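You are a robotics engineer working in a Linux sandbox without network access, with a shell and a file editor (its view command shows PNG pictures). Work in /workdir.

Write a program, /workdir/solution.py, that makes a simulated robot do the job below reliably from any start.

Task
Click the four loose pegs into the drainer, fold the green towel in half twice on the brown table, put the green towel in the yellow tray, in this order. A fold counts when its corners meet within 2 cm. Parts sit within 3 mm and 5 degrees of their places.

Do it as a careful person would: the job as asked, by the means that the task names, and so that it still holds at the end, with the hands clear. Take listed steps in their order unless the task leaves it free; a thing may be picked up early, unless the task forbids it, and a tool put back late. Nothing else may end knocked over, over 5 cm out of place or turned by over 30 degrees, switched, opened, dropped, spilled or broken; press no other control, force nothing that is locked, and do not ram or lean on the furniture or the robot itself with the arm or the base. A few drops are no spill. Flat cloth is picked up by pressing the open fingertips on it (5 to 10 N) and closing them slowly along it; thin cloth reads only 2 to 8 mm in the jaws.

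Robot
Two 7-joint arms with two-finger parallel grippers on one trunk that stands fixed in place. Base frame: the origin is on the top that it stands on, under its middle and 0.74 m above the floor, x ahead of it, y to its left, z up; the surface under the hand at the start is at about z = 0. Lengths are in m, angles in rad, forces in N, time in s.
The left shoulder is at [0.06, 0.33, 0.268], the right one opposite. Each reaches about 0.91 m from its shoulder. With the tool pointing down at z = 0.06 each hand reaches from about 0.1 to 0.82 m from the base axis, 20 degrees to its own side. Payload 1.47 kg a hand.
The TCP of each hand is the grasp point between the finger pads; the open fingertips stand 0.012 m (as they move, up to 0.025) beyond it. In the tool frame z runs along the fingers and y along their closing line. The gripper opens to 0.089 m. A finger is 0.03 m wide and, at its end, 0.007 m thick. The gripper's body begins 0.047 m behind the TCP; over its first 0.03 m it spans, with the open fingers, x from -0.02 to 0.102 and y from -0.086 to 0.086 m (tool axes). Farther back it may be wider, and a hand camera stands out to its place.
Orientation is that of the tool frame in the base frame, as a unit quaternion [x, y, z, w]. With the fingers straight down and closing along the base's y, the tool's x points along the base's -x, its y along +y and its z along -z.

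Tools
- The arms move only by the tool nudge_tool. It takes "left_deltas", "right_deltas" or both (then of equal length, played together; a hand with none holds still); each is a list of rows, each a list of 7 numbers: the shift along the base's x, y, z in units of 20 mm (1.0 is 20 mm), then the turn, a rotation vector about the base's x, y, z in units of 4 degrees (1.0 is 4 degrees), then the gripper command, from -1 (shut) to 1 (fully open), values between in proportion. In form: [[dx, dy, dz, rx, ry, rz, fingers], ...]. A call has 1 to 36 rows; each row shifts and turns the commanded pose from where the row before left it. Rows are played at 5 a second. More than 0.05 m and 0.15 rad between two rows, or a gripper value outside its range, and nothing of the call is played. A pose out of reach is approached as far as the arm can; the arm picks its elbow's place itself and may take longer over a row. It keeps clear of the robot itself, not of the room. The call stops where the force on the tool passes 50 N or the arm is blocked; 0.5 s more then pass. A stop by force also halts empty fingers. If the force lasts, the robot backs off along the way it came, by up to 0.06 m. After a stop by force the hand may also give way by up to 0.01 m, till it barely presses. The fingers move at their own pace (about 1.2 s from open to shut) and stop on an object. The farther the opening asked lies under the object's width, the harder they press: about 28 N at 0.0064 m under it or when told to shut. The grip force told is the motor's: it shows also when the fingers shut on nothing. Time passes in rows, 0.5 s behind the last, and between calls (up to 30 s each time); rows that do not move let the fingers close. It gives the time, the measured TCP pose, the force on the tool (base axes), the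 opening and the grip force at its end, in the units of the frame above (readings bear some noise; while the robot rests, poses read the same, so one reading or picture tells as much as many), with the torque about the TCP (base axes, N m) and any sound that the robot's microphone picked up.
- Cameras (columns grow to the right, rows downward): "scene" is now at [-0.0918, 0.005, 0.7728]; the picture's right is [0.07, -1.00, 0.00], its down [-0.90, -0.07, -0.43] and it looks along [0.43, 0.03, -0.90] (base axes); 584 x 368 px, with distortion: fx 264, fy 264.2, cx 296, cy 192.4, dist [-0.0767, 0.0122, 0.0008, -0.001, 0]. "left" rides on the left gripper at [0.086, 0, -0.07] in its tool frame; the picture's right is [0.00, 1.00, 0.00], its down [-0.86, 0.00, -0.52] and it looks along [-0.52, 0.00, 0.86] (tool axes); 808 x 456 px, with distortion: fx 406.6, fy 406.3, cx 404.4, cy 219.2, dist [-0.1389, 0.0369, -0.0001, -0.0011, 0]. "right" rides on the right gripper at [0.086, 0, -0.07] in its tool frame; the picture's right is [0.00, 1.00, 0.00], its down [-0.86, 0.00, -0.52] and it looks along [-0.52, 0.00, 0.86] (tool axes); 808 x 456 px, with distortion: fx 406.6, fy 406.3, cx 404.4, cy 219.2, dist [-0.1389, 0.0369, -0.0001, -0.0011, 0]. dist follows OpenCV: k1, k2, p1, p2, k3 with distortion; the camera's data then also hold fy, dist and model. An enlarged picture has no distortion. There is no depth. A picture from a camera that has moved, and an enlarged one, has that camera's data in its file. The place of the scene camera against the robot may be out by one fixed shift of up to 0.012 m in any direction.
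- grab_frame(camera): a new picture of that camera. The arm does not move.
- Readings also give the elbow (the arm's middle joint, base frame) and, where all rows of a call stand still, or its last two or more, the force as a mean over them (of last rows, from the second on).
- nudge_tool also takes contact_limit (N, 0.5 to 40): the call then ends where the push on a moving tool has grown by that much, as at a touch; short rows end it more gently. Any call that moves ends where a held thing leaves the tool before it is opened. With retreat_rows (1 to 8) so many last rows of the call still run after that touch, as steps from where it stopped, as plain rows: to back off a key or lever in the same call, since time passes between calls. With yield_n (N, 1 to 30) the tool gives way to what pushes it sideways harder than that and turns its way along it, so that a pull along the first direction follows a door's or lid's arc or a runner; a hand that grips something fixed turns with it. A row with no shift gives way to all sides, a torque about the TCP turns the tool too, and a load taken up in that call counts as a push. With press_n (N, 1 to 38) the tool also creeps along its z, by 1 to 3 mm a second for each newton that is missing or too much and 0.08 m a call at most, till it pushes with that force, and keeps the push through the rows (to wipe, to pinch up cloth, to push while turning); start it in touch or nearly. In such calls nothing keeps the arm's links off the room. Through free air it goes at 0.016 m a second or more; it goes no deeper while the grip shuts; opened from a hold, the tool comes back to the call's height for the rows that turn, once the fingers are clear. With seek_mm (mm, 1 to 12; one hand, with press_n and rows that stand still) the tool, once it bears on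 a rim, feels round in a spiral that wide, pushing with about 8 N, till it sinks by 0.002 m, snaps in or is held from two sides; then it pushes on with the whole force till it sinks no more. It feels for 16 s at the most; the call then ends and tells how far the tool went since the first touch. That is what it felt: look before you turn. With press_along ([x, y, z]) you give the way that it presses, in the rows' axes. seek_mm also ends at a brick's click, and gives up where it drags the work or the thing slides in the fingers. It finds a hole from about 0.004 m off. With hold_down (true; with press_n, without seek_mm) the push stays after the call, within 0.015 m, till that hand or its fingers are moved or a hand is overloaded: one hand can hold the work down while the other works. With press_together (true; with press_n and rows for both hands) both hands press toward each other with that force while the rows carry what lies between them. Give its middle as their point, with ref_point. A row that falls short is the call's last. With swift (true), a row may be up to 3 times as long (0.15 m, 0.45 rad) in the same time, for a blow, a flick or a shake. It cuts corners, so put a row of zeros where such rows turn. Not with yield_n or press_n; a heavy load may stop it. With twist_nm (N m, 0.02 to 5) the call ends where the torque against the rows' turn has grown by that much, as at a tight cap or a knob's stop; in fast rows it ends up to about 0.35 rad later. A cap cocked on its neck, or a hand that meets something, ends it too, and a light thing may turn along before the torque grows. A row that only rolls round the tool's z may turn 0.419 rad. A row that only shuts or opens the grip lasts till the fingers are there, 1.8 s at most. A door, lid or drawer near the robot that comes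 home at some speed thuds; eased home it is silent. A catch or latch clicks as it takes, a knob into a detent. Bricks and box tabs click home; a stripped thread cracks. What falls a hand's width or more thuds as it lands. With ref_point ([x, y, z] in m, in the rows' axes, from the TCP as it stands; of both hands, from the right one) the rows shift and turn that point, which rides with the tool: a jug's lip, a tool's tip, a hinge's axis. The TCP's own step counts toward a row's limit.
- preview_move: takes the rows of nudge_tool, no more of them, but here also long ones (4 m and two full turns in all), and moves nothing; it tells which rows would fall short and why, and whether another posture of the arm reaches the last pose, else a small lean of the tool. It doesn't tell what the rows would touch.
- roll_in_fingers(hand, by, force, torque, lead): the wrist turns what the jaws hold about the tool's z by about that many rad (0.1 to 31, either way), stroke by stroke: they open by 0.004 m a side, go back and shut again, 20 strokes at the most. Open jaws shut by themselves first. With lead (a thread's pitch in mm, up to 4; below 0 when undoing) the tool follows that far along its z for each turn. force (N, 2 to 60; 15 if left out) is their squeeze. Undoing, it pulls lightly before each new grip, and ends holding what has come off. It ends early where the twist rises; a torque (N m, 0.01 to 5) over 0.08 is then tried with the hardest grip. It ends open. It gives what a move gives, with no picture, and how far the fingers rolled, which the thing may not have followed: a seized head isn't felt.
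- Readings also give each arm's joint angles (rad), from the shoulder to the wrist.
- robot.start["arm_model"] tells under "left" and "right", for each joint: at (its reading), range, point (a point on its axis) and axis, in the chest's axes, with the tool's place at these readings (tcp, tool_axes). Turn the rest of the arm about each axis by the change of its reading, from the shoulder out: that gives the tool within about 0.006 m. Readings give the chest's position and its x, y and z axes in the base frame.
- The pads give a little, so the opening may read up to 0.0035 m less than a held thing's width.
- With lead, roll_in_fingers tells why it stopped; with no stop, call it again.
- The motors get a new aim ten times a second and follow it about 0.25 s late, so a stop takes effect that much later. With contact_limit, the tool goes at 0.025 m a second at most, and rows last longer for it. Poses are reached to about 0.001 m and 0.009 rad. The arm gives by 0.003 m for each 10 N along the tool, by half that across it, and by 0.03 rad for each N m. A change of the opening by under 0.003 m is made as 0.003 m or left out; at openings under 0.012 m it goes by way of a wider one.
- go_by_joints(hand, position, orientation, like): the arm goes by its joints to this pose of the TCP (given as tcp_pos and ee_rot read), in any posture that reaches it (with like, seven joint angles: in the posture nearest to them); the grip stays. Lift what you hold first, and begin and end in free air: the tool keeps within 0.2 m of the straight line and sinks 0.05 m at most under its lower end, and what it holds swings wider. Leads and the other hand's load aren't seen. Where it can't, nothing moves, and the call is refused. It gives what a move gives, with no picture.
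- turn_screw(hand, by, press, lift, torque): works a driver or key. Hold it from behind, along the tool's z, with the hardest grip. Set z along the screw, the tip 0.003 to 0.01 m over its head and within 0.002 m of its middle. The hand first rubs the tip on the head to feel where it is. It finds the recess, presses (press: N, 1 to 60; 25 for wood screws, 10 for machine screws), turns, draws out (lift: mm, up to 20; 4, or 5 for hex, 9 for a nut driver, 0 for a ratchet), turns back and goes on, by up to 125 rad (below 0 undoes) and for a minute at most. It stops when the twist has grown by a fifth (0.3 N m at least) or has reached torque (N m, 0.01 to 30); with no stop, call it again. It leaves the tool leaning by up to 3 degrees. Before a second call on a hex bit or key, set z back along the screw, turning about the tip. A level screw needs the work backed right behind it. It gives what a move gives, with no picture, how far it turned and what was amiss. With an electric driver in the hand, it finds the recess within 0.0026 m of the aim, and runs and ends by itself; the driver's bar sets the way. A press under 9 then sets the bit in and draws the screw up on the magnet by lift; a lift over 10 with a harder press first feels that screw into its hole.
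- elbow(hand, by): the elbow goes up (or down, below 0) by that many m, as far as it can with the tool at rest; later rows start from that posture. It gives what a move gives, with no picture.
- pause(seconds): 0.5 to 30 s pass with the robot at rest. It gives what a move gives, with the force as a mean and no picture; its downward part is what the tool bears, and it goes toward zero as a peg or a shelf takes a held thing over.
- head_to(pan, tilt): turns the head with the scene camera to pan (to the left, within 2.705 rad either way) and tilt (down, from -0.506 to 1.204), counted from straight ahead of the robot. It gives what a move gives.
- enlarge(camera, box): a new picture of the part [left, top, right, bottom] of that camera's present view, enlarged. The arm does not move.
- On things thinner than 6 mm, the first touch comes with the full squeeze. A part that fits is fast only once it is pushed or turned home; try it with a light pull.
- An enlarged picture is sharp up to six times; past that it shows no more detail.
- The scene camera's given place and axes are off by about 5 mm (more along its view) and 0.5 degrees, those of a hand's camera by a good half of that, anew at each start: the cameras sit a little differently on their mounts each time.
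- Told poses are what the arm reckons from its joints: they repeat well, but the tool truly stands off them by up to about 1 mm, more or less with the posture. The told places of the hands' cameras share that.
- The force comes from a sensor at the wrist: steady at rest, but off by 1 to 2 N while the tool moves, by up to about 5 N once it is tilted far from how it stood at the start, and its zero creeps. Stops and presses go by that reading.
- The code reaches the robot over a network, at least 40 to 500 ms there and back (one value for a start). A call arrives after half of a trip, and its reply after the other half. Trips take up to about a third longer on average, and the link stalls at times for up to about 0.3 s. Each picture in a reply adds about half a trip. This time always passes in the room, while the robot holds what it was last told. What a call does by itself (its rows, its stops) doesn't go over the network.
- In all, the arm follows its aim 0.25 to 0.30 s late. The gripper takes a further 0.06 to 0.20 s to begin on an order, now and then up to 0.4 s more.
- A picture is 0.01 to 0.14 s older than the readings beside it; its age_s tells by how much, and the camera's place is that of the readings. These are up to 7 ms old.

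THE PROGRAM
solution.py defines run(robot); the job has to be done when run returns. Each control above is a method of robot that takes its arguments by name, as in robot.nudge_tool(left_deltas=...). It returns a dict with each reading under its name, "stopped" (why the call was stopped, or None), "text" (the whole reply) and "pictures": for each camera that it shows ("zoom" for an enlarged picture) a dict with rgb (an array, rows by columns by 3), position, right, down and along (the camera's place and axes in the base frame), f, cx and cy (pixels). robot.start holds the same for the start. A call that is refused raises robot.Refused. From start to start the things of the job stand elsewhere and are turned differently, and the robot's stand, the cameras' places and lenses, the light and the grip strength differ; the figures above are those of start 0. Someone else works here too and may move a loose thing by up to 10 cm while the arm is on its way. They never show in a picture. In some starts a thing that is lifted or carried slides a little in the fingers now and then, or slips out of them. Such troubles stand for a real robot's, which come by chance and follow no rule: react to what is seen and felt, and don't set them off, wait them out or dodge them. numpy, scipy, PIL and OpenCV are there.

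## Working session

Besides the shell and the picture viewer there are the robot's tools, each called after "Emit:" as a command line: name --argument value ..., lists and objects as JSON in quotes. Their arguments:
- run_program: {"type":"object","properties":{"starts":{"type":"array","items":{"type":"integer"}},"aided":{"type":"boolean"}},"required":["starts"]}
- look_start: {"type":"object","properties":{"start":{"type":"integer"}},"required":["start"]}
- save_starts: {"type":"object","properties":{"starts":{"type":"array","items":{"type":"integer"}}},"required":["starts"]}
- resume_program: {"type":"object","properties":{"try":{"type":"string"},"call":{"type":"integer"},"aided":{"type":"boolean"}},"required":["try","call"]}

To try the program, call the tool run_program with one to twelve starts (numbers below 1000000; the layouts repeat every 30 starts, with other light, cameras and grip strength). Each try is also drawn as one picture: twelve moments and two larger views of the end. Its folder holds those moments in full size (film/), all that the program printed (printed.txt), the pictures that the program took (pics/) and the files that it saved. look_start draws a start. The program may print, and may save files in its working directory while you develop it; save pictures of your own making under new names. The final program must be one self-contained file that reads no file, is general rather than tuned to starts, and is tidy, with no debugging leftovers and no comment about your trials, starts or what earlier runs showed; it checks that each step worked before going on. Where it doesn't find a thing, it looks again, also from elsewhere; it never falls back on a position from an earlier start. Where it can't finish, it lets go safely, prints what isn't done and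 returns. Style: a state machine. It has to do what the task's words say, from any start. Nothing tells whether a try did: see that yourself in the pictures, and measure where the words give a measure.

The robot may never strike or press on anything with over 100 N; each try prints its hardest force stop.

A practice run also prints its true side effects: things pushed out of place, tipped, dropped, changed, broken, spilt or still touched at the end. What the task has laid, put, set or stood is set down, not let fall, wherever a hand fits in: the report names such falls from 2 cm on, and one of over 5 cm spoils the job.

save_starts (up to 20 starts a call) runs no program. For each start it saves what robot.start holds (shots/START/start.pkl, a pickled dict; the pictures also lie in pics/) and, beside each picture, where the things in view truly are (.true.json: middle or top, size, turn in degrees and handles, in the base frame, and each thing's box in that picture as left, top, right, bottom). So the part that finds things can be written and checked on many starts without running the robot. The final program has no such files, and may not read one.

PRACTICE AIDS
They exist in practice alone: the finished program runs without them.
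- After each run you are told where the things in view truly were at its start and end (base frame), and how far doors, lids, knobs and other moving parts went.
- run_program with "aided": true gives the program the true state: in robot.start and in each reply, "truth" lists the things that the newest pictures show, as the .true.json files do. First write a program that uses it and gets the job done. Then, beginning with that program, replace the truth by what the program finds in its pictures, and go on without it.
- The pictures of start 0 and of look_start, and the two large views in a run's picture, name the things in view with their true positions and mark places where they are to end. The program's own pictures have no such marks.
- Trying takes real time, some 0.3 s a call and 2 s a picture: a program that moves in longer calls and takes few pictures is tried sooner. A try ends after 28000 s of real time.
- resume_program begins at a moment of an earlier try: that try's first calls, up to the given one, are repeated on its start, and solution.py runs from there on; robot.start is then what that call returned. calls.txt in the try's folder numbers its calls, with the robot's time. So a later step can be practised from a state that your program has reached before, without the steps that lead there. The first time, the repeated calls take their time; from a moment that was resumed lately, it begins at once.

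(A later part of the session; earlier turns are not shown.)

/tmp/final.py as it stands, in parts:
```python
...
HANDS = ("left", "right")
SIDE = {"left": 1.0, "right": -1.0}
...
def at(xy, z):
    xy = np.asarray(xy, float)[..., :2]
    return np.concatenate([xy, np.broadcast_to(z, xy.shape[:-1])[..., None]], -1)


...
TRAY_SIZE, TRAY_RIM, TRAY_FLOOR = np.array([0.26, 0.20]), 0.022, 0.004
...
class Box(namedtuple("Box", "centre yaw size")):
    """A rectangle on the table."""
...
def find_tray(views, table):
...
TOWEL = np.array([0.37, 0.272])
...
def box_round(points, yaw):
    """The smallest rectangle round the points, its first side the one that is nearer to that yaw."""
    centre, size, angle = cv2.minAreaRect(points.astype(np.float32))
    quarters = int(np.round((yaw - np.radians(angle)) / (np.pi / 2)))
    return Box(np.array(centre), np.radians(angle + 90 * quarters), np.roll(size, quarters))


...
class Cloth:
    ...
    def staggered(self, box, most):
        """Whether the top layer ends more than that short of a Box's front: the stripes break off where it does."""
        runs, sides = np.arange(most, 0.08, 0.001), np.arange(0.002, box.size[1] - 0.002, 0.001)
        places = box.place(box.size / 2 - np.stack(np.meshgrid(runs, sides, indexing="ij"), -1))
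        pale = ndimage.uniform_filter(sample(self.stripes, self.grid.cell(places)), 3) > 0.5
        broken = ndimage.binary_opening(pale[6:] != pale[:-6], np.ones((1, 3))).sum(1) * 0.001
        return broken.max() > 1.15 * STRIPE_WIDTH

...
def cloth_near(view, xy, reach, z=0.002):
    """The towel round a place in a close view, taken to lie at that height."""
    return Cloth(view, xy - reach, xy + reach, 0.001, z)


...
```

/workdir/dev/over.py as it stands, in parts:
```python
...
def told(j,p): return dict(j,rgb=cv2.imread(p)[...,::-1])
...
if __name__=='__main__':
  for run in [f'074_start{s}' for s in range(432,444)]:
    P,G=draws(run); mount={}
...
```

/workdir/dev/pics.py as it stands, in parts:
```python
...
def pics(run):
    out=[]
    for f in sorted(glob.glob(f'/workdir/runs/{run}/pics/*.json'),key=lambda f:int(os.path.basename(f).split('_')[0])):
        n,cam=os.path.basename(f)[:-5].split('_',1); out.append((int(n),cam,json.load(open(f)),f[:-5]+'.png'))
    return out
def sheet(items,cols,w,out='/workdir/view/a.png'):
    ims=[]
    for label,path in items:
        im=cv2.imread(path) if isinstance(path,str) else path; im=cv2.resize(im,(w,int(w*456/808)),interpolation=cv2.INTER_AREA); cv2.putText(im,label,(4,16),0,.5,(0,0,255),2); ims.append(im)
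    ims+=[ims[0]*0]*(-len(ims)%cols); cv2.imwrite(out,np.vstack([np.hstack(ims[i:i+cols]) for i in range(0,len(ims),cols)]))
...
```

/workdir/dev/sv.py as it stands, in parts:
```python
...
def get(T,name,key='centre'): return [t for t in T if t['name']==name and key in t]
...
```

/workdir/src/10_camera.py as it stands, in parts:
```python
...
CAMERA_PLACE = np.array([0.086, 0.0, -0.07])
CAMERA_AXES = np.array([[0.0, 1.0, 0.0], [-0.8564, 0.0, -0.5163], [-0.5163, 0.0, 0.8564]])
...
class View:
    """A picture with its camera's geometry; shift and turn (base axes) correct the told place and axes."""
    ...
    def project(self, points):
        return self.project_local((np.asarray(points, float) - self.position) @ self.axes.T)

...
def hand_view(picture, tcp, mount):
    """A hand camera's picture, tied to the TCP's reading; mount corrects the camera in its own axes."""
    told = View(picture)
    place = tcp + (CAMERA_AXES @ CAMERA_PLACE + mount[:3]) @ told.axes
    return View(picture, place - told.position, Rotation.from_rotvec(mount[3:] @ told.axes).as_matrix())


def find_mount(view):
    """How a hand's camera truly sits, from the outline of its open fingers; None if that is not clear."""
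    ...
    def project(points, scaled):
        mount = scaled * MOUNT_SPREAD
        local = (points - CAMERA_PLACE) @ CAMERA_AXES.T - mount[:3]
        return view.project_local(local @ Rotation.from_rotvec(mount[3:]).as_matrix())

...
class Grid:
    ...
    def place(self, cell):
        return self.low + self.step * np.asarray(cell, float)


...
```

```bash
cd /workdir; cat src/30_things.py src/40_towel.py
```

```text
# ---------------------------------------------------------------- finding the rigid things
TABLE_SIZE = np.array([0.69, 1.29])
TRAY_SIZE, TRAY_RIM, TRAY_FLOOR = np.array([0.26, 0.20]), 0.022, 0.004
PLATE_SIZE, PLATE_TOP, RACK_SIZE = np.array([0.17, 0.115]), 0.012, np.array([0.135, 0.08])
SOCKETS = np.array([(x, y) for x in (-0.056, 0.0, 0.056) for y in (-0.0288, 0.0288)])
SOCKET_RIM, SOCKET_RADIUS = 0.0315, 0.0095
BLOCK_SIZE, BLOCK_TOP = np.array([0.09, 0.09]), 0.02
SLOTS = np.array(list(itertools.product((-0.025, 0.025), repeat=2)))
PEG_LENGTH, COLLAR_RADIUS = 0.095, 0.009
ROOM = ((-0.15, -0.95), (0.72, 0.95))


class Box(namedtuple("Box", "centre yaw size")):
    """A rectangle on the table."""

    def place(self, local):
        return self.centre + np.asarray(local) @ np.array([direction(self.yaw), across(direction(self.yaw))])

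    def local(self, xy):
        return (np.asarray(xy)[..., :2] - self.centre) @ np.array([direction(self.yaw), across(direction(self.yaw))]).T

    def outside(self, xy):
        """How far points lie outside it; below zero inside."""
        over = np.abs(self.local(xy)) - self.size / 2
        return np.linalg.norm(np.maximum(over, 0), axis=-1) + np.minimum(over.max(-1), 0)


def placed(poses, points, tangents):
    """An outline given in a thing's own axes, at each of many poses (x, y, yaw)."""
    turns = Rotation.from_rotvec(poses[:, 2:] * UP).as_matrix().transpose(0, 2, 1)
    return points @ turns + at(poses[:, None, :2], 0.0), tangents @ turns


def box_outline(size, z, count):
    shares = np.linspace(-0.42, 0.42, count)
    ways = [(side * np.eye(2)[k], np.eye(2)[1 - k]) for k in (0, 1) for side in (-0.5, 0.5)]
    return (np.array([at((out + share * way) * size, z) for out, way in ways for share in shares]),
            np.array([at(way, 0.0) for _, way in ways for _ in shares]))


def ring_outline(radius, z, count=12):
    spokes = direction(np.arange(count) * 2 * np.pi / count)
    return at(radius * spokes, z), at(across(spokes), 0.0)


def joined(outlines):
    return tuple(np.concatenate(part, -2) for part in zip(*outlines))


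def outline_score(views, outline):
    return lambda poses: np.mean([view.edge_match(*placed(poses, *outline)).mean(-1) for view in views], 0)


def blueness(view):
    red, green, blue = view.colours
    return np.clip(((blue - (red + green) / 2) / (blue + red + 25) - 0.15) / 0.2, 0, 1)


def yellowness(view):
    red, green, blue = view.colours
    hue = (green - blue) / (np.abs(red - blue) + 5)
    return np.clip((hue - 0.6) / 0.1, 0, 1) * (hue < 1.15) * np.clip((green - blue - 45) / 30, 0, 1)


def evidence(views, measure, grid, z):
    return np.max([view.sample(measure(view), grid.level(z)) for view in views], 0)


def best_match(values, grid, pattern, yaws):
    """The pose (x, y, yaw) at which a pattern, a function of a thing's own x and y, best matches a map."""
    reach = Grid((-0.2, -0.2), (0.2, 0.2), grid.step)
    found = []
    for yaw in yaws:
        kernel = pattern(Box(reach.xy.mean((0, 1)), yaw, None).local(reach.xy)).astype(np.float32)
        scores = cv2.filter2D(values, -1, kernel / kernel[kernel > 0].sum(), borderType=cv2.BORDER_CONSTANT)
        _, score, _, cell = cv2.minMaxLoc(scores)
        found.append((score, *grid.place(cell), yaw))
    return np.array(max(found)[1:]), max(found)[0]


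def woodness(view):
    red, green, blue = view.colours
    return ((red > 1.15 * green) & (green > 1.05 * blue) & (red > 60)).astype(np.float32)


def find_table(views):
    """The table's outline: edges with wood on their inner side."""
    outline, within = box_outline(TABLE_SIZE, 0.0, 40), box_outline(TABLE_SIZE - 0.03, 0.0, 40)
    centre = np.zeros(3)
    for axis, low, high in ((1, -0.45, 0.45), (0, 0.0, 0.38), (1, -0.45, 0.45)):
        trials = np.tile(centre, (int((high - low) / 0.0015), 1))
        trials[:, axis] = np.linspace(low, high, len(trials))
        centre = trials[np.argmax(sum((view.edge_match(*placed(trials, *outline))
                                       * view.sample(woodness(view), placed(trials, *within)[0])).mean(-1)
                                      for view in views))]
    return Box(centre[:2], 0.0, TABLE_SIZE)


def find_tray(views, table):
    grid = Grid(*ROOM, 0.005)
    yellow = evidence(views, yellowness, grid, 0.012) * (table.outside(grid.xy) < 0.02)

    def pattern(xy):
        outside = Box(np.zeros(2), 0.0, TRAY_SIZE).outside(xy)
        return (outside < 0) - 1.0 * ((outside > 0.005) & (outside < 0.03))

    pose, filled = best_match(yellow, grid, pattern, np.radians(np.arange(0, 180, 4)))
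    rim = outline_score(views, box_outline(TRAY_SIZE, TRAY_RIM, 12))
    pose, outlined = climb(rim, pose, (0.003, 0.003, 0.025), 3, 5)
    return Box(pose[:2], pose[2], TRAY_SIZE) if filled > 0.4 or (filled > 0.12 and outlined > 0.35) else None


def socket_outline(middle=(0.0, 0.0)):
    points, tangents = joined([ring_outline(SOCKET_RADIUS, SOCKET_RIM), ring_outline(0.0052, SOCKET_RIM - 0.0015, 8),
                               ring_outline(SOCKET_RADIUS, PLATE_TOP, 8)])
    return points + at(middle, 0.0), tangents


def find_drainer(views, table):
    grid = Grid(*ROOM, 0.0025)
    blue = evidence(views, blueness, grid, 0.022) * (table.outside(grid.xy) < 0)

    def pattern(xy):
        nearest = np.linalg.norm(xy[..., None, :] - SOCKETS, axis=-1).min(-1)
        return (nearest < 0.008) - 0.3 * ((nearest > 0.022) & (nearest < 0.03))

    pose, score = best_match(blue, grid, pattern, np.radians(np.arange(0, 180, 5)))
    if score < 0.3:
        return None
    return max((fit_drainer(views, Box(pose[:2] + step * direction(pose[2]), pose[2], PLATE_SIZE))
                for step in np.unique(SOCKETS[:, 0])), key=lambda found: found[1])[0]


def fit_drainer(views, near):
    """The drainer where it lies within a few mm of near, and how well it shows."""
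    outline = joined([box_outline(PLATE_SIZE, PLATE_TOP, 16)] + [socket_outline(middle) for middle in SOCKETS])
    pose, score = climb(outline_score(views, outline), (*near.centre, near.yaw), (0.0015, 0.0015, 0.02), 3, 3)
    return Box(pose[:2], pose[2], PLATE_SIZE), score


def fit_socket(view, near):
    """The middle of an empty socket that lies within a few mm of near, and how well it shows."""
    score = outline_score([view], socket_outline())
    return climb(lambda xy: score(at(xy, 0.0)), near, (0.0006, 0.0006), 3, 8)


def peg_match(view, feet, axes=UP):
    """How well the view shows pegs with their collars' undersides at feet and their shafts along axes."""
    feet, axes = (part[..., None, :] for part in np.broadcast_arrays(feet, axes))
    side = unit(np.cross(axes, view.position - feet))
    front = np.cross(side, axes)

    def arc(height, radius, half, count):
        angles = np.radians(np.linspace(-half, half, count))[:, None]
        return (feet + height * axes + radius * (np.cos(angles) * front + np.sin(angles) * side),
                np.cos(angles) * side - np.sin(angles) * front)

    heights = np.linspace(0.018, 0.088, 7)[:, None]
    shaft = [(feet + heights * axes + sign * (0.0066 - 0.009 * heights) * side, axes + 0 * heights) for sign in (-1, 1)]
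    parts = shaft + [arc(PEG_LENGTH - 0.001, -0.0056, 105, 8), arc(0.004, COLLAR_RADIUS, 100, 6),
                     arc(0.0, COLLAR_RADIUS, 60, 4)]
    return view.edge_match(*joined(parts)).mean(-1)


def fit_peg(views, near, z, reach=0.004):
    """The place of an upright peg with its collar at height z, within reach of near, and how well it shows."""
    return climb(lambda xy: np.mean([peg_match(view, at(xy, z)) for view in views], 0), near,
                 (0.0008, 0.0008), 3, int(reach / 0.0008))


def find_block(view, table, drainer, last_seen):
    """The peg block, the pegs in it (the clearest first) and how well it shows.

    Bright peg tops lead to it, and so do its slots where it was last seen, if it was."""
    grid = Grid(*ROOM, 0.0015)
    top = view.sample(np.log(view.colours[2] + 20), grid.level(BLOCK_TOP + PEG_LENGTH), np.nan)
    spots = np.nan_to_num(cv2.GaussianBlur(top, (0, 0), 2) - cv2.GaussianBlur(top, (0, 0), 4.5))
    spots *= (table.outside(grid.xy) < 0) & (drainer.outside(grid.xy) > 0.01)
    leads = [*grid.place(peaks(spots, 5, 60)), *(last_seen.place(SLOTS) if last_seen else ())]
    leads = sorted((fit_peg([view], xy, BLOCK_TOP, 0.003) for xy in leads), key=lambda lead: -lead[1])[:8]
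    if not leads:
        return None, [], 0.0
    rim = outline_score([view], box_outline(BLOCK_SIZE, BLOCK_TOP, 10))
    hole, hole_run = ring_outline(0.0058, 0.0)

    def slots(poses):
        places = placed(poses, at(SLOTS, BLOCK_TOP), at(SLOTS, 0.0))[0]
        return peg_match(view, places), view.edge_match(places[..., None, :] + hole, hole_run).mean(-1)

    def score(poses):
        return 0.4 * rim(poses) + 0.6 * np.maximum(*slots(poses)).mean(-1)

    yaws = np.radians(np.arange(0, 360, 2.0))
    trials = np.concatenate([at(xy - np.linalg.norm(SLOTS[0]) * direction(yaws + np.pi / 4), yaws) for xy, _ in leads])
    pose, quality = climb(score, trials[score(trials).argmax()], (0.001, 0.001, 0.02), 3)
    block = Box(pose[:2], pose[2], BLOCK_SIZE)
    filled, empty = (part[0] for part in slots(pose[None]))
    return block, [block.place(SLOTS[k]) for k in np.argsort(-filled) if filled[k] > max(empty[k], 0.15)], quality


def socket_freeness(views, middle):
    """From 0 to 1: how much of a socket's blue rim, which a peg's collar would cover, the best view shows."""
    rim = ring_outline(0.0055, SOCKET_RIM)[0] + at(middle, 0.0)
    return max(view.sample(blueness(view), rim).mean() for view in views)
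# ---------------------------------------------------------------- seeing the towel
TOWEL = np.array([0.37, 0.272])
STRIPE_PITCH, STRIPE_WIDTH = 0.068, 0.010       # the pale stripes run along the towel's length
FRINGE = 0.0025                                 # the towel looks this much larger all round
# A pinch leaves a crease, and one near a corner would make the corner stand up. So the towel is
# taken by a ridge that meets a short edge this far from the corner, or that points at the corner.
HEM_ALONG, HEM_INSIDE, NOSE_INSIDE = 0.054, 0.016, 0.045
Corner = namedtuple("Corner", "tip inward angle")
# az: from the ridge's outer end into the cloth; square: for one on a short edge, the corner as it would lie if flat
Ridge = namedtuple("Ridge", "xy az square", defaults=(None,))


def disc(radius):
    cells = int(round(radius))
    return cv2.getStructuringElement(cv2.MORPH_ELLIPSE, (2 * cells + 1, 2 * cells + 1))


def box_round(points, yaw):
    """The smallest rectangle round the points, its first side the one that is nearer to that yaw."""
    centre, size, angle = cv2.minAreaRect(points.astype(np.float32))
    quarters = int(np.round((yaw - np.radians(angle)) / (np.pi / 2)))
    return Box(np.array(centre), np.radians(angle + 90 * quarters), np.roll(size, quarters))


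def stripe_side(guess, middle):
    """The place nearest to a guess that lies within the stripe with that middle."""
    return np.clip(guess, middle - STRIPE_WIDTH / 2, middle + STRIPE_WIDTH / 2)


class Cloth:
    """The towel's outline on the table as one view shows it: its green, and the pale stripes next to that."""

    def __init__(self, view, low, high, step=0.0015, z=0.002):
        self.view = view
        self.grid = grid = Grid(low, high, step)
        pixels = view.project(grid.level(z))
        self.seen = view.shows(pixels, 1)
        red, green, blue = (sample(plane, pixels) for plane in view.colours)
        tint = (green - red) / (green + red + 10)
        core = (tint > 0.06) & (green > 1.08 * blue) & (green > 22)
        core = cv2.morphologyEx(core.astype(np.uint8), cv2.MORPH_OPEN, disc(0.002 / step))
        beyond = cv2.distanceTransform(1 - core, cv2.DIST_L2, 3) * step
        wood = tint[(beyond < 0.06) & (tint < -0.06) & (blue > 0.35 * green)]
        pale = (tint > (0.52 * np.median(wood) if wood.size else -0.06)) & (blue > 0.52 * green) & (green > 45)
        mask = (core | (pale & (beyond < 0.016))).astype(np.uint8)
        mask = cv2.morphologyEx(cv2.morphologyEx(mask, cv2.MORPH_CLOSE, disc(0.002 / step)), cv2.MORPH_OPEN, disc(1))
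        outline = max(cv2.findContours(mask, cv2.RETR_EXTERNAL, cv2.CHAIN_APPROX_NONE)[0], key=cv2.contourArea,
                      default=np.zeros((1, 1, 2), np.int32))
        self.mask = cv2.drawContours(np.zeros_like(mask), [outline], 0, 1, cv2.FILLED)
        self.green = grid.xy[(core & self.mask) > 0]
        plain = np.median(tint[core > 0]) if core.any() else 1.0
        self.stripes = (np.clip(1.4 - 2 * tint / plain, 0, 1) * self.mask).astype(np.float32)
        self.cells = outline[:, 0]
        self.outline = grid.place(self.cells)
        self.true_edge = ndimage.binary_erosion(self.seen, iterations=3)[self.cells[:, 1], self.cells[:, 0]]
        self.area = self.mask.sum() * step ** 2

    def covers(self, xy):
        return sample(self.mask, self.grid.cell(xy)) > 0

    def gap(self, xy):
        """How far a place lies outside the towel."""
        return 0.0 if self.covers(xy) else float(np.linalg.norm(self.outline - xy, axis=1).min())

    def corners(self, radius=0.03, widest=np.radians(150)):
        """The outline's corners, the sharpest first."""
        kernel = disc(radius / self.grid.step).astype(np.float32)
        offsets = np.arange(len(kernel), dtype=np.float32) - len(kernel) // 2
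        columns, rows = self.cells.T

        def summed(weights, image):
            return cv2.filter2D(image.astype(np.float32), -1, weights, borderType=cv2.BORDER_CONSTANT)[rows, columns]

        angles = 2 * np.pi * summed(kernel / kernel.sum(), self.mask | ~self.seen)
        inward = np.arctan2(summed(kernel * offsets[:, None], self.mask), summed(kernel * offsets, self.mask))
        found = []
        for k in np.argsort(angles)[:np.sum(angles < widest)]:
            near = np.linalg.norm(self.outline - self.outline[k], axis=1) < 0.6 * radius
            if angles[k] <= angles[near].min() and not near[found].any():
                found.append(k)
        return [Corner(self.outline[k], float(inward[k]), float(angles[k])) for k in found]

    def far_edge(self):
        """The straight edge that faces away from the robot, as a Box that points left; no length if there is none."""
        rows = self.mask.any(1)
        far = np.stack([np.where(self.mask, self.grid.xy[..., 0], -1.0).max(1), self.grid.xy[:, 0, 1]], 1)[rows]
        yaws = np.radians(np.arange(68, 112.1, 0.5))
        depths = across(direction(yaws)) @ far.T
        on_edge = np.abs(depths - np.median(depths, 1, keepdims=True)) < 0.005
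        points = far[on_edge[on_edge.sum(1).argmax()]]
        if len(points) < 10:
            return Box(far.mean(0), np.pi / 2, np.zeros(2))
        frame = Box(points.mean(0), np.pi / 2 - np.arctan(np.polyfit(points[:, 1], points[:, 0], 1)[0]), None)
        runs, depths = frame.local(self.outline).T
        runs = runs[depths < 0.09]
        return Box(frame.place(((runs.min() + runs.max()) / 2, 0.0)), frame.yaw,
                   np.array([np.ptp(runs), len(points) * self.grid.step / np.sin(frame.yaw)]))

    def edge(self, start, along, inward, band, reach=0.025):
        """How far inward of a line the outline runs, over a band along the line; nan if it isn't seen there."""
        points = self.outline[self.true_edge] - start
        run, depth = points @ along, points @ inward
        depth = depth[(run > band[0]) & (run < band[1]) & (np.abs(depth) < reach)]
        return float(np.median(depth)) if len(depth) * self.grid.step > 0.4 * (band[1] - band[0]) else np.nan

    def profile(self, image, start, along, inward, runs, depths):
        """For each run along a line: a map's mean over the depths inward of it."""
        places = start + np.asarray(runs)[:, None, None] * along + np.asarray(depths)[:, None] * inward
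        return sample(image.astype(np.float32), self.grid.cell(places)).mean(1)

    def stripe(self, start, along, inward, low, high):
        """How far along a short edge a stripe meets it, between low and high; nan if none does."""
        runs = np.arange(low, high, 0.001)
        pale = ndimage.uniform_filter1d(self.profile(self.stripes, start, along, inward, runs,
                                                     np.linspace(0.006, 0.036, 11)), 5)
        band = (np.abs(runs - runs[pale.argmax()]) < STRIPE_WIDTH) & (pale > 0.5 * pale.max())
        return float(runs[band].mean()) if pale.max() > 0.6 else np.nan

    def stripe_run(self, within=None):
        """The stripes' direction (in a Box, if one is given), and from 0 to 1 how well they agree on it."""
        pale = cv2.GaussianBlur(self.stripes, (0, 0), 0.002 / self.grid.step)
        inside = cv2.erode(self.mask, disc(0.006 / self.grid.step)) > 0
        if within is not None:
            inside &= within.outside(self.grid.xy) < 0
        doubled = -(cv2.Sobel(pale, -1, 1, 0) + 1j * cv2.Sobel(pale, -1, 0, 1))[inside] ** 2
        return float(np.angle(doubled.sum()) / 2 % np.pi), float(np.abs(doubled.sum()) / (np.abs(doubled).sum() + 1e-9))

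    def staggered(self, box, most):
        """Whether the top layer ends more than that short of a Box's front: the stripes break off where it does."""
        runs, sides = np.arange(most, 0.08, 0.001), np.arange(0.002, box.size[1] - 0.002, 0.001)
        places = box.place(box.size / 2 - np.stack(np.meshgrid(runs, sides, indexing="ij"), -1))
        pale = ndimage.uniform_filter(sample(self.stripes, self.grid.cell(places)), 3) > 0.5
        broken = ndimage.binary_opening(pale[6:] != pale[:-6], np.ones((1, 3))).sum(1) * 0.001
        return broken.max() > 1.15 * STRIPE_WIDTH

    def hem_ridge(self, corner):
        """The ridge on a corner's short edge, if that lies flat and free up to its first stripe; else None."""
        index = np.linalg.norm(self.outline - corner.tip, axis=1).argmin()
        runs = np.arange(-0.04, 0.09, 0.001)
        for way in (1, -1):
            points = self.outline[(index + way * np.arange(1 + len(self.outline) // 2)) % len(self.outline)]
            away = np.maximum.accumulate(np.linalg.norm(points - points[0], axis=1))
            part = points[(away > 0.022) & (away < 0.078)]
            if len(part) < 10:
                continue
            _, spreads, (along, _) = np.linalg.svd(part - part.mean(0), full_matrices=False)
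            along = along * np.sign(along @ (part[-1] - points[0]))
            inward = across(along) * np.sign(across(along) @ direction(corner.inward))
            start = part.mean(0) + along * ((points[0] - part.mean(0)) @ along)
            stripe = self.stripe(start, along, inward, 0.03, 0.088)
            between = (runs > stripe - 0.045) & (runs < stripe - 0.012)
            pale, covered = (self.profile(image, start, along, inward, runs, np.linspace(low, 0.038, 9))
                             for image, low in ((self.stripes, 0.006), (self.mask, 0.028)))
            if (between.any() and spreads[1] / np.sqrt(len(part)) < 0.002 and pale[between].mean() < 0.2
                    and covered[between].min() > 0.5):
                long_edge = stripe_side(runs[covered > 0.5][0] + FRINGE + STRIPE_PITCH, stripe) - STRIPE_PITCH
                square = Corner(start + long_edge * along, heading(along + inward), np.pi / 2)
                return Ridge(square.tip + HEM_ALONG * along + HEM_INSIDE * inward, heading(inward), square)
        return None

    def nose_ridge(self, corner):
        """A ridge that points at a corner, in the middle of the cloth behind it."""
        offsets = self.grid.xy[self.mask > 0] - corner.tip
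        behind = offsets[np.abs(np.linalg.norm(offsets, axis=1) - NOSE_INSIDE) < 0.01]
        inward = unit(behind.mean(0)) if len(behind) else direction(corner.inward)
        return Ridge(corner.tip + NOSE_INSIDE * inward, heading(inward))

    def ridge(self, corner):
        return self.hem_ridge(corner) or self.nose_ridge(corner)

    def missing(self, ridge):
        """How far short the corner by a ridge ends; infinite unless the ridge is on a short edge."""
        return self.gap(ridge.square.tip) if ridge.square else np.inf


def cloth_near(view, xy, reach, z=0.002):
    """The towel round a place in a close view, taken to lie at that height."""
    return Cloth(view, xy - reach, xy + reach, 0.001, z)
```

```bash
cd /workdir; cat src/58_room.py; cat src/50_job.py
```

```text
# ---------------------------------------------------------------- the job: room for the towel
CLEAR_Z = 0.24                      # from this height on a hand may move freely over the drainer's pegs
PATCH = np.array([0.28, 0.45])      # the free table that the towel needs
TRAY_ASIDE = 0.36                   # from the patch's middle to the tray's, which then lies lengthwise beside it
RIM_GRIP_Z, RIM_OPENING = 0.036, 0.026
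MAST = Box(np.zeros(2), 0.0, np.array([0.15, 0.08]))


def spread_over(box):
    """Points all over a Box."""
    return box.place(box.size * np.array(list(itertools.product(np.linspace(-0.5, 0.5, 13), repeat=2))))


def tray_way(start, goal):
    """The tray's places from start to goal; it turns while it is farthest from the arms' bases."""
    bend = (goal.centre[0], start.centre[1]) if goal.centre[0] > start.centre[0] else (start.centre[0], goal.centre[1])
    stops = np.array([(*start.centre, start.yaw), (*bend, min(start, goal, key=lambda box: box.centre[0]).yaw),
                      (*goal.centre, goal.yaw)])
    places = np.array([np.interp(np.linspace(0, 2, 13), range(3), part) for part in stops.T]).T
    return [Box(place[:2], place[2], TRAY_SIZE) for place in places]


def turned_like(box, other):
    """The same rectangle, its yaw counted within a quarter turn of another's."""
    return box._replace(yaw=other.yaw + wrap(2 * (box.yaw - other.yaw)) / 2)


class RoomMaker(Worker):
    """Chooses a free patch of table for the towel; slides the tray next to it and, later, back."""

    def __init__(self, robot):
        super().__init__(robot)
        self.far, self.mid = 0.44, 0.0      # the middle of the patch's far edge
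        self.tray_home = self.tray_aside = None

    def spot(self, ahead, left, z):
        """A place counted from the middle of the patch's far edge."""
        return np.array([self.far + ahead, self.mid + left, z])

    def move_over(self, goals, opening=None):
        """Takes empty hands over everything on the table to poses or, where these are low, to above them."""
        arms = self.arms
        goals = {hand: easy(hand, at(goal.p, max(goal.p[2], CLEAR_Z)), goal.az) for hand, goal in goals.items()}
        lifts = {hand: [easy(hand, at(arms.place(hand), CLEAR_Z), arms.pose(hand).az)]
                 for hand in goals if arms.place(hand)[2] < CLEAR_Z - 0.01}
        if lifts:
            arms.raise_elbows()
            arms.travel(lifts, slack=0.02)
        for hand, goal in goals.items():
            if distance(arms.place(hand), goal.p) > 0.01 or abs(wrap(arms.pose(hand).az - goal.az)) > 0.05:
                arms.take_posture(hand, goal)
            if opening is not None and arms.asked[hand] != opening:
                arms.grip({hand: opening})

    def park(self, *hands):
        """Takes empty hands up and out of the head's view of the patch."""
        self.move_over({hand: Pose(np.array([0.36, SIDE[hand] * max(SIDE[hand] * self.mid + 0.38, 0.22), 0.26]), 0.0)
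                        for hand in hands})

    @property
    def tray_hand(self):
        return "left" if self.tray.centre[1] > self.drainer.centre[1] else "right"

    def has_room(self, points):
        """Whether parts of a low hand may be there: clear of the drainer's pegs and of walls behind the table."""
        return (self.drainer._replace(size=RACK_SIZE).outside(points).min() > 0 and points[:, 0].max() < 0.59
                and np.abs(points[:, 1] - self.table.centre[1]).max() < TABLE_SIZE[1] / 2 + 0.05)

    def choose_patch(self):
        """Chooses a patch near the robot's middle that is clear of drainer and block and leaves room for the tray."""
        side, front = SIDE[self.tray_hand], self.table.centre[0] + TABLE_SIZE[0] / 2
        self.far = min(front - 0.025, 0.46)
        fixed = np.concatenate([spread_over(box) for box in (self.drainer, self.block)])
        plans = []
        for mid in np.arange(-0.33, 0.335, 0.005):
            patch = Box(np.array([self.far - 0.11, mid]), 0.0, PATCH)
            beside = np.array([self.far - 0.092, mid + side * TRAY_ASIDE])
            tray = turned_like(Box(beside, np.pi / 2, TRAY_SIZE), self.tray)
            if (side * (mid - self.drainer.centre[1]) > 0 and patch.outside(fixed).min() > 0
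                    and self.table.outside(spread_over(tray)).max() < 0.005):
                elbow_room = min(patch.outside(spread_over(self.drainer)).min(), 0.02)
                plans.append((abs(mid) + 0.3 * distance(tray.centre, self.tray.centre) - 3 * elbow_room, mid, tray))
        if not plans:
            raise Setback("there is no room for the towel")
        _, self.mid, self.tray_aside = min(plans, key=lambda plan: plan[0])
        note("plan", self.far, self.mid, "tray", tuple(self.tray), "->", self.tray_aside.centre)

    def look_at_tray(self):
        """Finds the tray afresh with the hand's camera; gives the view."""
        hand = self.tray_hand
        for outward in (0.08, 0.14):
            place = self.tray.centre + outward * direction(radial(hand, self.tray.centre))
            place[1] = np.clip(place[1], *(self.table.centre[1] + np.array([-0.55, 0.55])))
            self.move_over({hand: easy(hand, at(place, 0.33))}, MAX_OPENING)
            view = self.arms.look(hand)
            tray = find_tray([view], self.table)
            if tray:
                self.tray = turned_like(tray, self.tray)
                return view
        raise Setback("the tray is no longer where it was")

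    def rim_grip(self, way, towel):
        """The hand's poses along the tray's way, holding the rim where the towel is not in the way."""
        hand, grips = self.tray_hand, []
        for axis, sign, share, turn in itertools.product((0, 1), (-1, 1), (-0.25, 0.0, 0.25), (-1, 1)):
            poses = [Pose(at(tray.place((TRAY_SIZE - 0.004) * np.roll((sign / 2, share), axis)), RIM_GRIP_Z),
                          tray.yaw + (axis + turn) * np.pi / 2) for tray in way]
            reaches = [distance(pose.p[:2], BASE[hand]) for pose in poses]
            twist = max(abs(wrap(pose.az - radial(hand, pose.p))) for pose in poses)
            ends = [Box(pose.p[:2], pose.az, None).place([(0.105, 0.0), (0.0, 0.07), (0.0, -0.07)]) for pose in poses]
            if 0.225 < min(reaches) and max(reaches) < 0.66 and twist < 2.4 and self.has_room(np.concatenate(ends)):
                xy = poses[0].p[:2]
                free = np.linalg.norm(towel.outline - xy, axis=1).min() * (-1 if towel.covers(xy) else 1)
                grips.append((min(free, 0.04) - 0.01 * abs(share) - 0.002 * twist, poses))
        if not grips:
            raise Setback("the tray's rim cannot be reached")
        return max(grips, key=lambda grip: grip[0])[1]

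    def slide_tray(self, goal):
        """Takes the tray by its rim and slides it to the goal, unless it stands there."""
        arms, hand = self.arms, self.tray_hand
        for _ in range(3):
            view = self.look_at_tray()
            self.tray_home = self.tray_home or self.tray
            note("tray now", self.tray.centre - goal.centre, self.tray.yaw - goal.yaw)
            if distance(self.tray.centre, goal.centre) < 0.012 and abs(self.tray.yaw - goal.yaw) < 0.06:
                return
            towel = Cloth(view, self.tray.centre - 0.24, self.tray.centre + 0.24, 0.002, z=0.012)
            first, *way = self.rim_grip(tray_way(self.tray, goal), towel)
            self.move_over({hand: first})
            arms.go(hand, raised(hand, first, 0.13), first._replace(p=at(first.p, 0.06)), opening=RIM_OPENING)
            if not arms.go(hand, first, contact_limit=5):
                arms.grip({hand: 0.0})
                note("rim", first.p, first.az, arms.opening(hand))
                if 0.0005 < arms.opening(hand) < 0.008:
                    with contextlib.suppress(Setback):
                        arms.go(hand, *(pose._replace(p=pose.p + 0.001 * UP) for pose in way), step=0.012)
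                        self.tray = goal
                arms.grip({hand: RIM_OPENING})
            arms.go(hand, arms.shifted(hand, 0.1 * UP), step=0.03)
        raise Setback("the tray did not follow")

    def make_room(self):
        """Chooses the patch and slides the tray beside it."""
        self.choose_patch()
        self.park(OTHER[self.tray_hand])
        self.slide_tray(self.tray_aside)
        return self.size_up
# ---------------------------------------------------------------- the job: looking round
def lookout(hand, x=0.42, y=0.28):
    return Pose(np.array([x, y * SIDE[hand], 0.38]), 0.0, np.radians([12, 0]))


class Worker:
    """What all states share: the arms, what has been found, and looking round."""

    def __init__(self, robot):
        self.arms = Arms(robot)
        self.table = self.tray = self.drainer = self.block = self.head_view = None
        self.calibrated = set()

    def begin(self):
        """Brings the hands, and the head, to where their cameras see the table."""
        for hand in sorted(HANDS, key=lambda hand: -abs(self.arms.place(hand)[1])):
            self.arms.take_posture(hand, lookout(hand))
        self.arms.call("head_to", pan=0.0, tilt=1.12)
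        return self.survey

    def calibrated_look(self, hand):
        """A picture with the fingers open, which also tells how the camera sits if that isn't known yet."""
        arms = self.arms
        picture = arms.picture(hand)
        mount = None if hand in self.calibrated else find_mount(View(picture))
        if mount is not None:
            arms.mount[hand] = mount
            self.calibrated.add(hand)
        return hand_view(picture, arms.place(hand), arms.mount[hand])

    def look_round(self, x=0.42, y=0.28):
        """Pictures of the whole table from both hands, with open and with shut fingers, and from the head."""
        arms = self.arms
        for hand in HANDS:
            if distance(arms.place(hand), lookout(hand, x, y).p) > 0.01 or arms.opening(hand) < 0.085:
                arms.swing_to(hand, lookout(hand, x, y), opening=MAX_OPENING)
        arms.grip({hand: MAX_OPENING for hand in HANDS})
        views = [self.calibrated_look(hand) for hand in HANDS]
        arms.grip({hand: 0.012 for hand in HANDS})
        return views + [arms.look(camera) for camera in (*HANDS, "scene")]

    def note_drainer(self, drainer):
        """Keeps the drainer's pose, its sockets numbered as before."""
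        if self.drainer is not None and abs(wrap(drainer.yaw - self.drainer.yaw)) > np.pi / 2:
            drainer = drainer._replace(yaw=drainer.yaw + np.pi)
        self.drainer = drainer

    def survey_things(self):
        """Finds the table and what stands on it, looking again from elsewhere if something is missed."""
        for spot in ((0.42, 0.28), (0.36, 0.17), (0.40, 0.38)):
            views = self.look_round(*spot)
            self.table = self.table or find_table(views)
            tray, drainer = find_tray(views, self.table), find_drainer(views[:-1], self.table)
            if tray and drainer:
                self.tray, self.head_view = tray, views[-1]
                self.note_drainer(drainer)
                return views
        raise Setback("the tray or the drainer was not found")
```

```bash
cd /workdir/dev; export PYTHONPATH=.:$PYTHONPATH; cat > /tmp/a.py <<'E'
from pics import *
P=pics('074_start439')
for x in P[-22:]: print(x[0],x[1],np.round(x[2]['position'],3))
sheet([(f'{n} {c}',p) for n,c,j,p in P[-20:]],4,480)
E
python /tmp/a.py; cat ../runs/074_start439/printed.txt; ls ../runs/074_start439/film
```

```text
1410 right [ 0.555 -0.07   0.47 ]
1413 right [ 0.341 -0.044  0.19 ]
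1424 zoom [-0.092  0.     0.773]
1429 zoom [-0.092  0.     0.773]
1431 right [ 0.562 -0.082  0.47 ]
1435 left [0.539 0.379 0.399]
1438 left [0.521 0.238 0.244]
1442 left [0.348 0.098 0.244]
1445 right [ 0.514 -0.257  0.245]
1449 right [ 0.344 -0.112  0.245]
1466 left [0.416 0.228 0.243]
1469 left [0.416 0.228 0.244]
1473 left [0.418 0.228 0.244]
1480 left [0.556 0.172 0.469]
1483 left [0.425 0.224 0.244]
1493 right [0.432 0.099 0.245]
1496 right [0.432 0.099 0.245]
1505 left [0.556 0.171 0.469]
1508 left [0.408 0.227 0.245]
1522 left [0.539 0.379 0.4  ]
1523 left [0.539 0.379 0.4  ]
1535 left [ 0.335 -0.011  0.399]
setback: the towel's end does not lie on the tray's rim
setback: the towel's end does not lie on the tray's rim
setback: the towel's end does not lie on the tray's rim
setback: the towel's end does not lie on the tray's rim
setback: the towel's end does not lie on the tray's rim
done
00_0s.png
01_69s.png
02_114s.png
03_231s.png
04_442s.png
05_613s.png
06_844s.png
07_1044s.png
08_1429s.png
09_1953s.png
10_2170s.png
11_2530s.png
```

View /workdir/view/a.png

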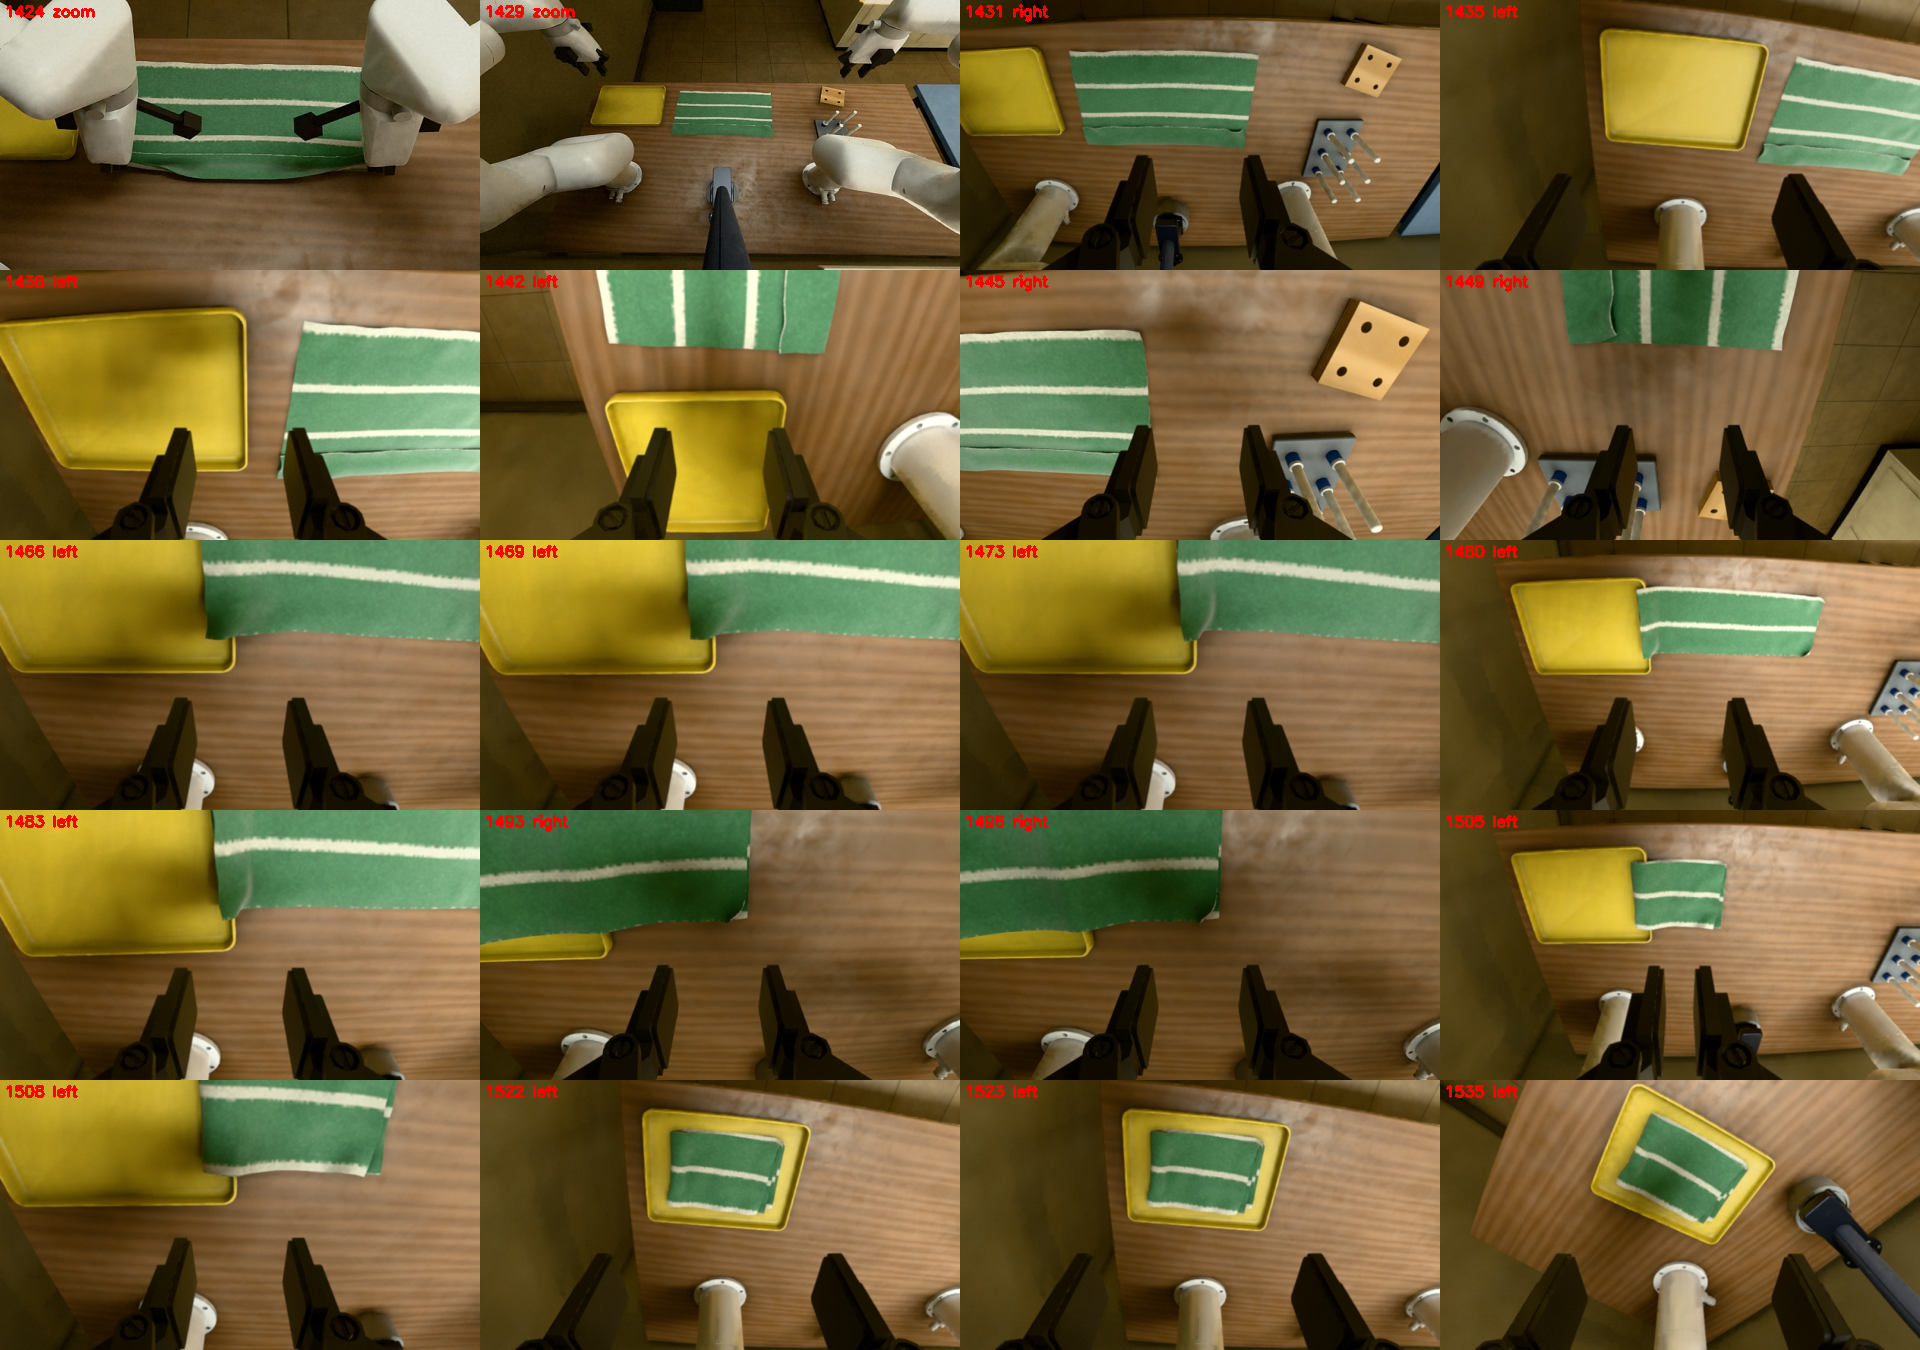

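```bash
cd /workdir/dev; export PYTHONPATH=.:$PYTHONPATH; cat > fin.py <<'E'
from over import *
import pickle
table=Box(np.array([.2,0]),0,np.array([1.,2.]))
out=[];it=[]
for s in range(433,444):
    run=f'074_start{s}'; P=pics(run); mount={}
    for n,cam,j,p in P[3:12]:
        if cam in HANDS and cam not in mount:
            m=find_mount(View(told(j,p)))
            if m is not None: mount[cam]=m
    def hv(i):
        n,cam,j,p=P[i]; pic=told(j,p); v=View(pic); tcp=v.position-(CAMERA_AXES@CAMERA_PLACE)@v.axes
        return hand_view(pic,tcp,mount.get(cam,np.zeros(6)))
    i=max(i for i in range(len(P)-1) if P[i+1][0]==P[i][0]+1 and P[i][1] in HANDS and P[i][1]==P[i+1][1])
    v=hv(i); hand=P[i][1]; tray=find_tray([v],table)
    cloth=cloth_near(v,tray.centre,.24,TRAY_FLOOR+.005); box=box_round(cloth.green,-SIDE[hand]*np.pi/2)
    print(s,P[i][:2],list(mount),np.round((box.size-TOWEL/2)*1000,1),[bool(cloth.staggered(box,m)) for m in (.008,.010,.012,.014,.016)])
    g=np.stack(np.meshgrid(np.arange(-.11,.11,.0005),np.arange(-.085,.085,.0005)),-1)
    px=v.project(at(box.place(g),TRAY_FLOOR+.005)).astype(np.float32)
    im=cv2.remap(np.ascontiguousarray(v.rgb[...,::-1]),px[...,0],px[...,1],cv2.INTER_CUBIC)
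    cv2.putText(im,str(s),(4,16),0,.5,(0,0,255),2); it.append(im)
it.append(it[0]*0)
cv2.imwrite('/workdir/view/a.png',np.vstack([np.hstack(it[k:k+4]) for k in (0,4,8)]))
E
timeout 500 python fin.py
```

```text
433 (553, 'right') ['left', 'right'] [5.9 8.1] [False, False, False, False, False]
434 (598, 'left') ['left', 'right'] [ 4.2 -6.3] [False, False, False, False, False]
435 (935, 'right') ['right', 'left'] [13.4 -2.1] [True, False, False, False, False]
436 (766, 'left') ['left', 'right'] [ 3.7 -1.5] [False, False, False, False, False]
437 (456, 'left') ['left', 'right'] [ 7. -4.] [False, False, False, False, False]
438 (411, 'left') ['left', 'right'] [ 6.5 -1.8] [False, False, False, False, False]
439 (1522, 'left') ['left', 'right'] [ 5.7 -1.4] [True, True, False, False, False]
440 (536, 'right') ['left', 'right'] [ 5.6 -3.7] [False, False, False, False, False]
441 (752, 'left') ['left', 'right'] [ 6.6 -6. ] [False, False, False, False, False]
442 (346, 'right') ['left', 'right'] [ 6.6 -0.2] [False, False, False, False, False]
443 (887, 'left') ['right'] [ 1. -3.] [False, False, False, False, False]
```

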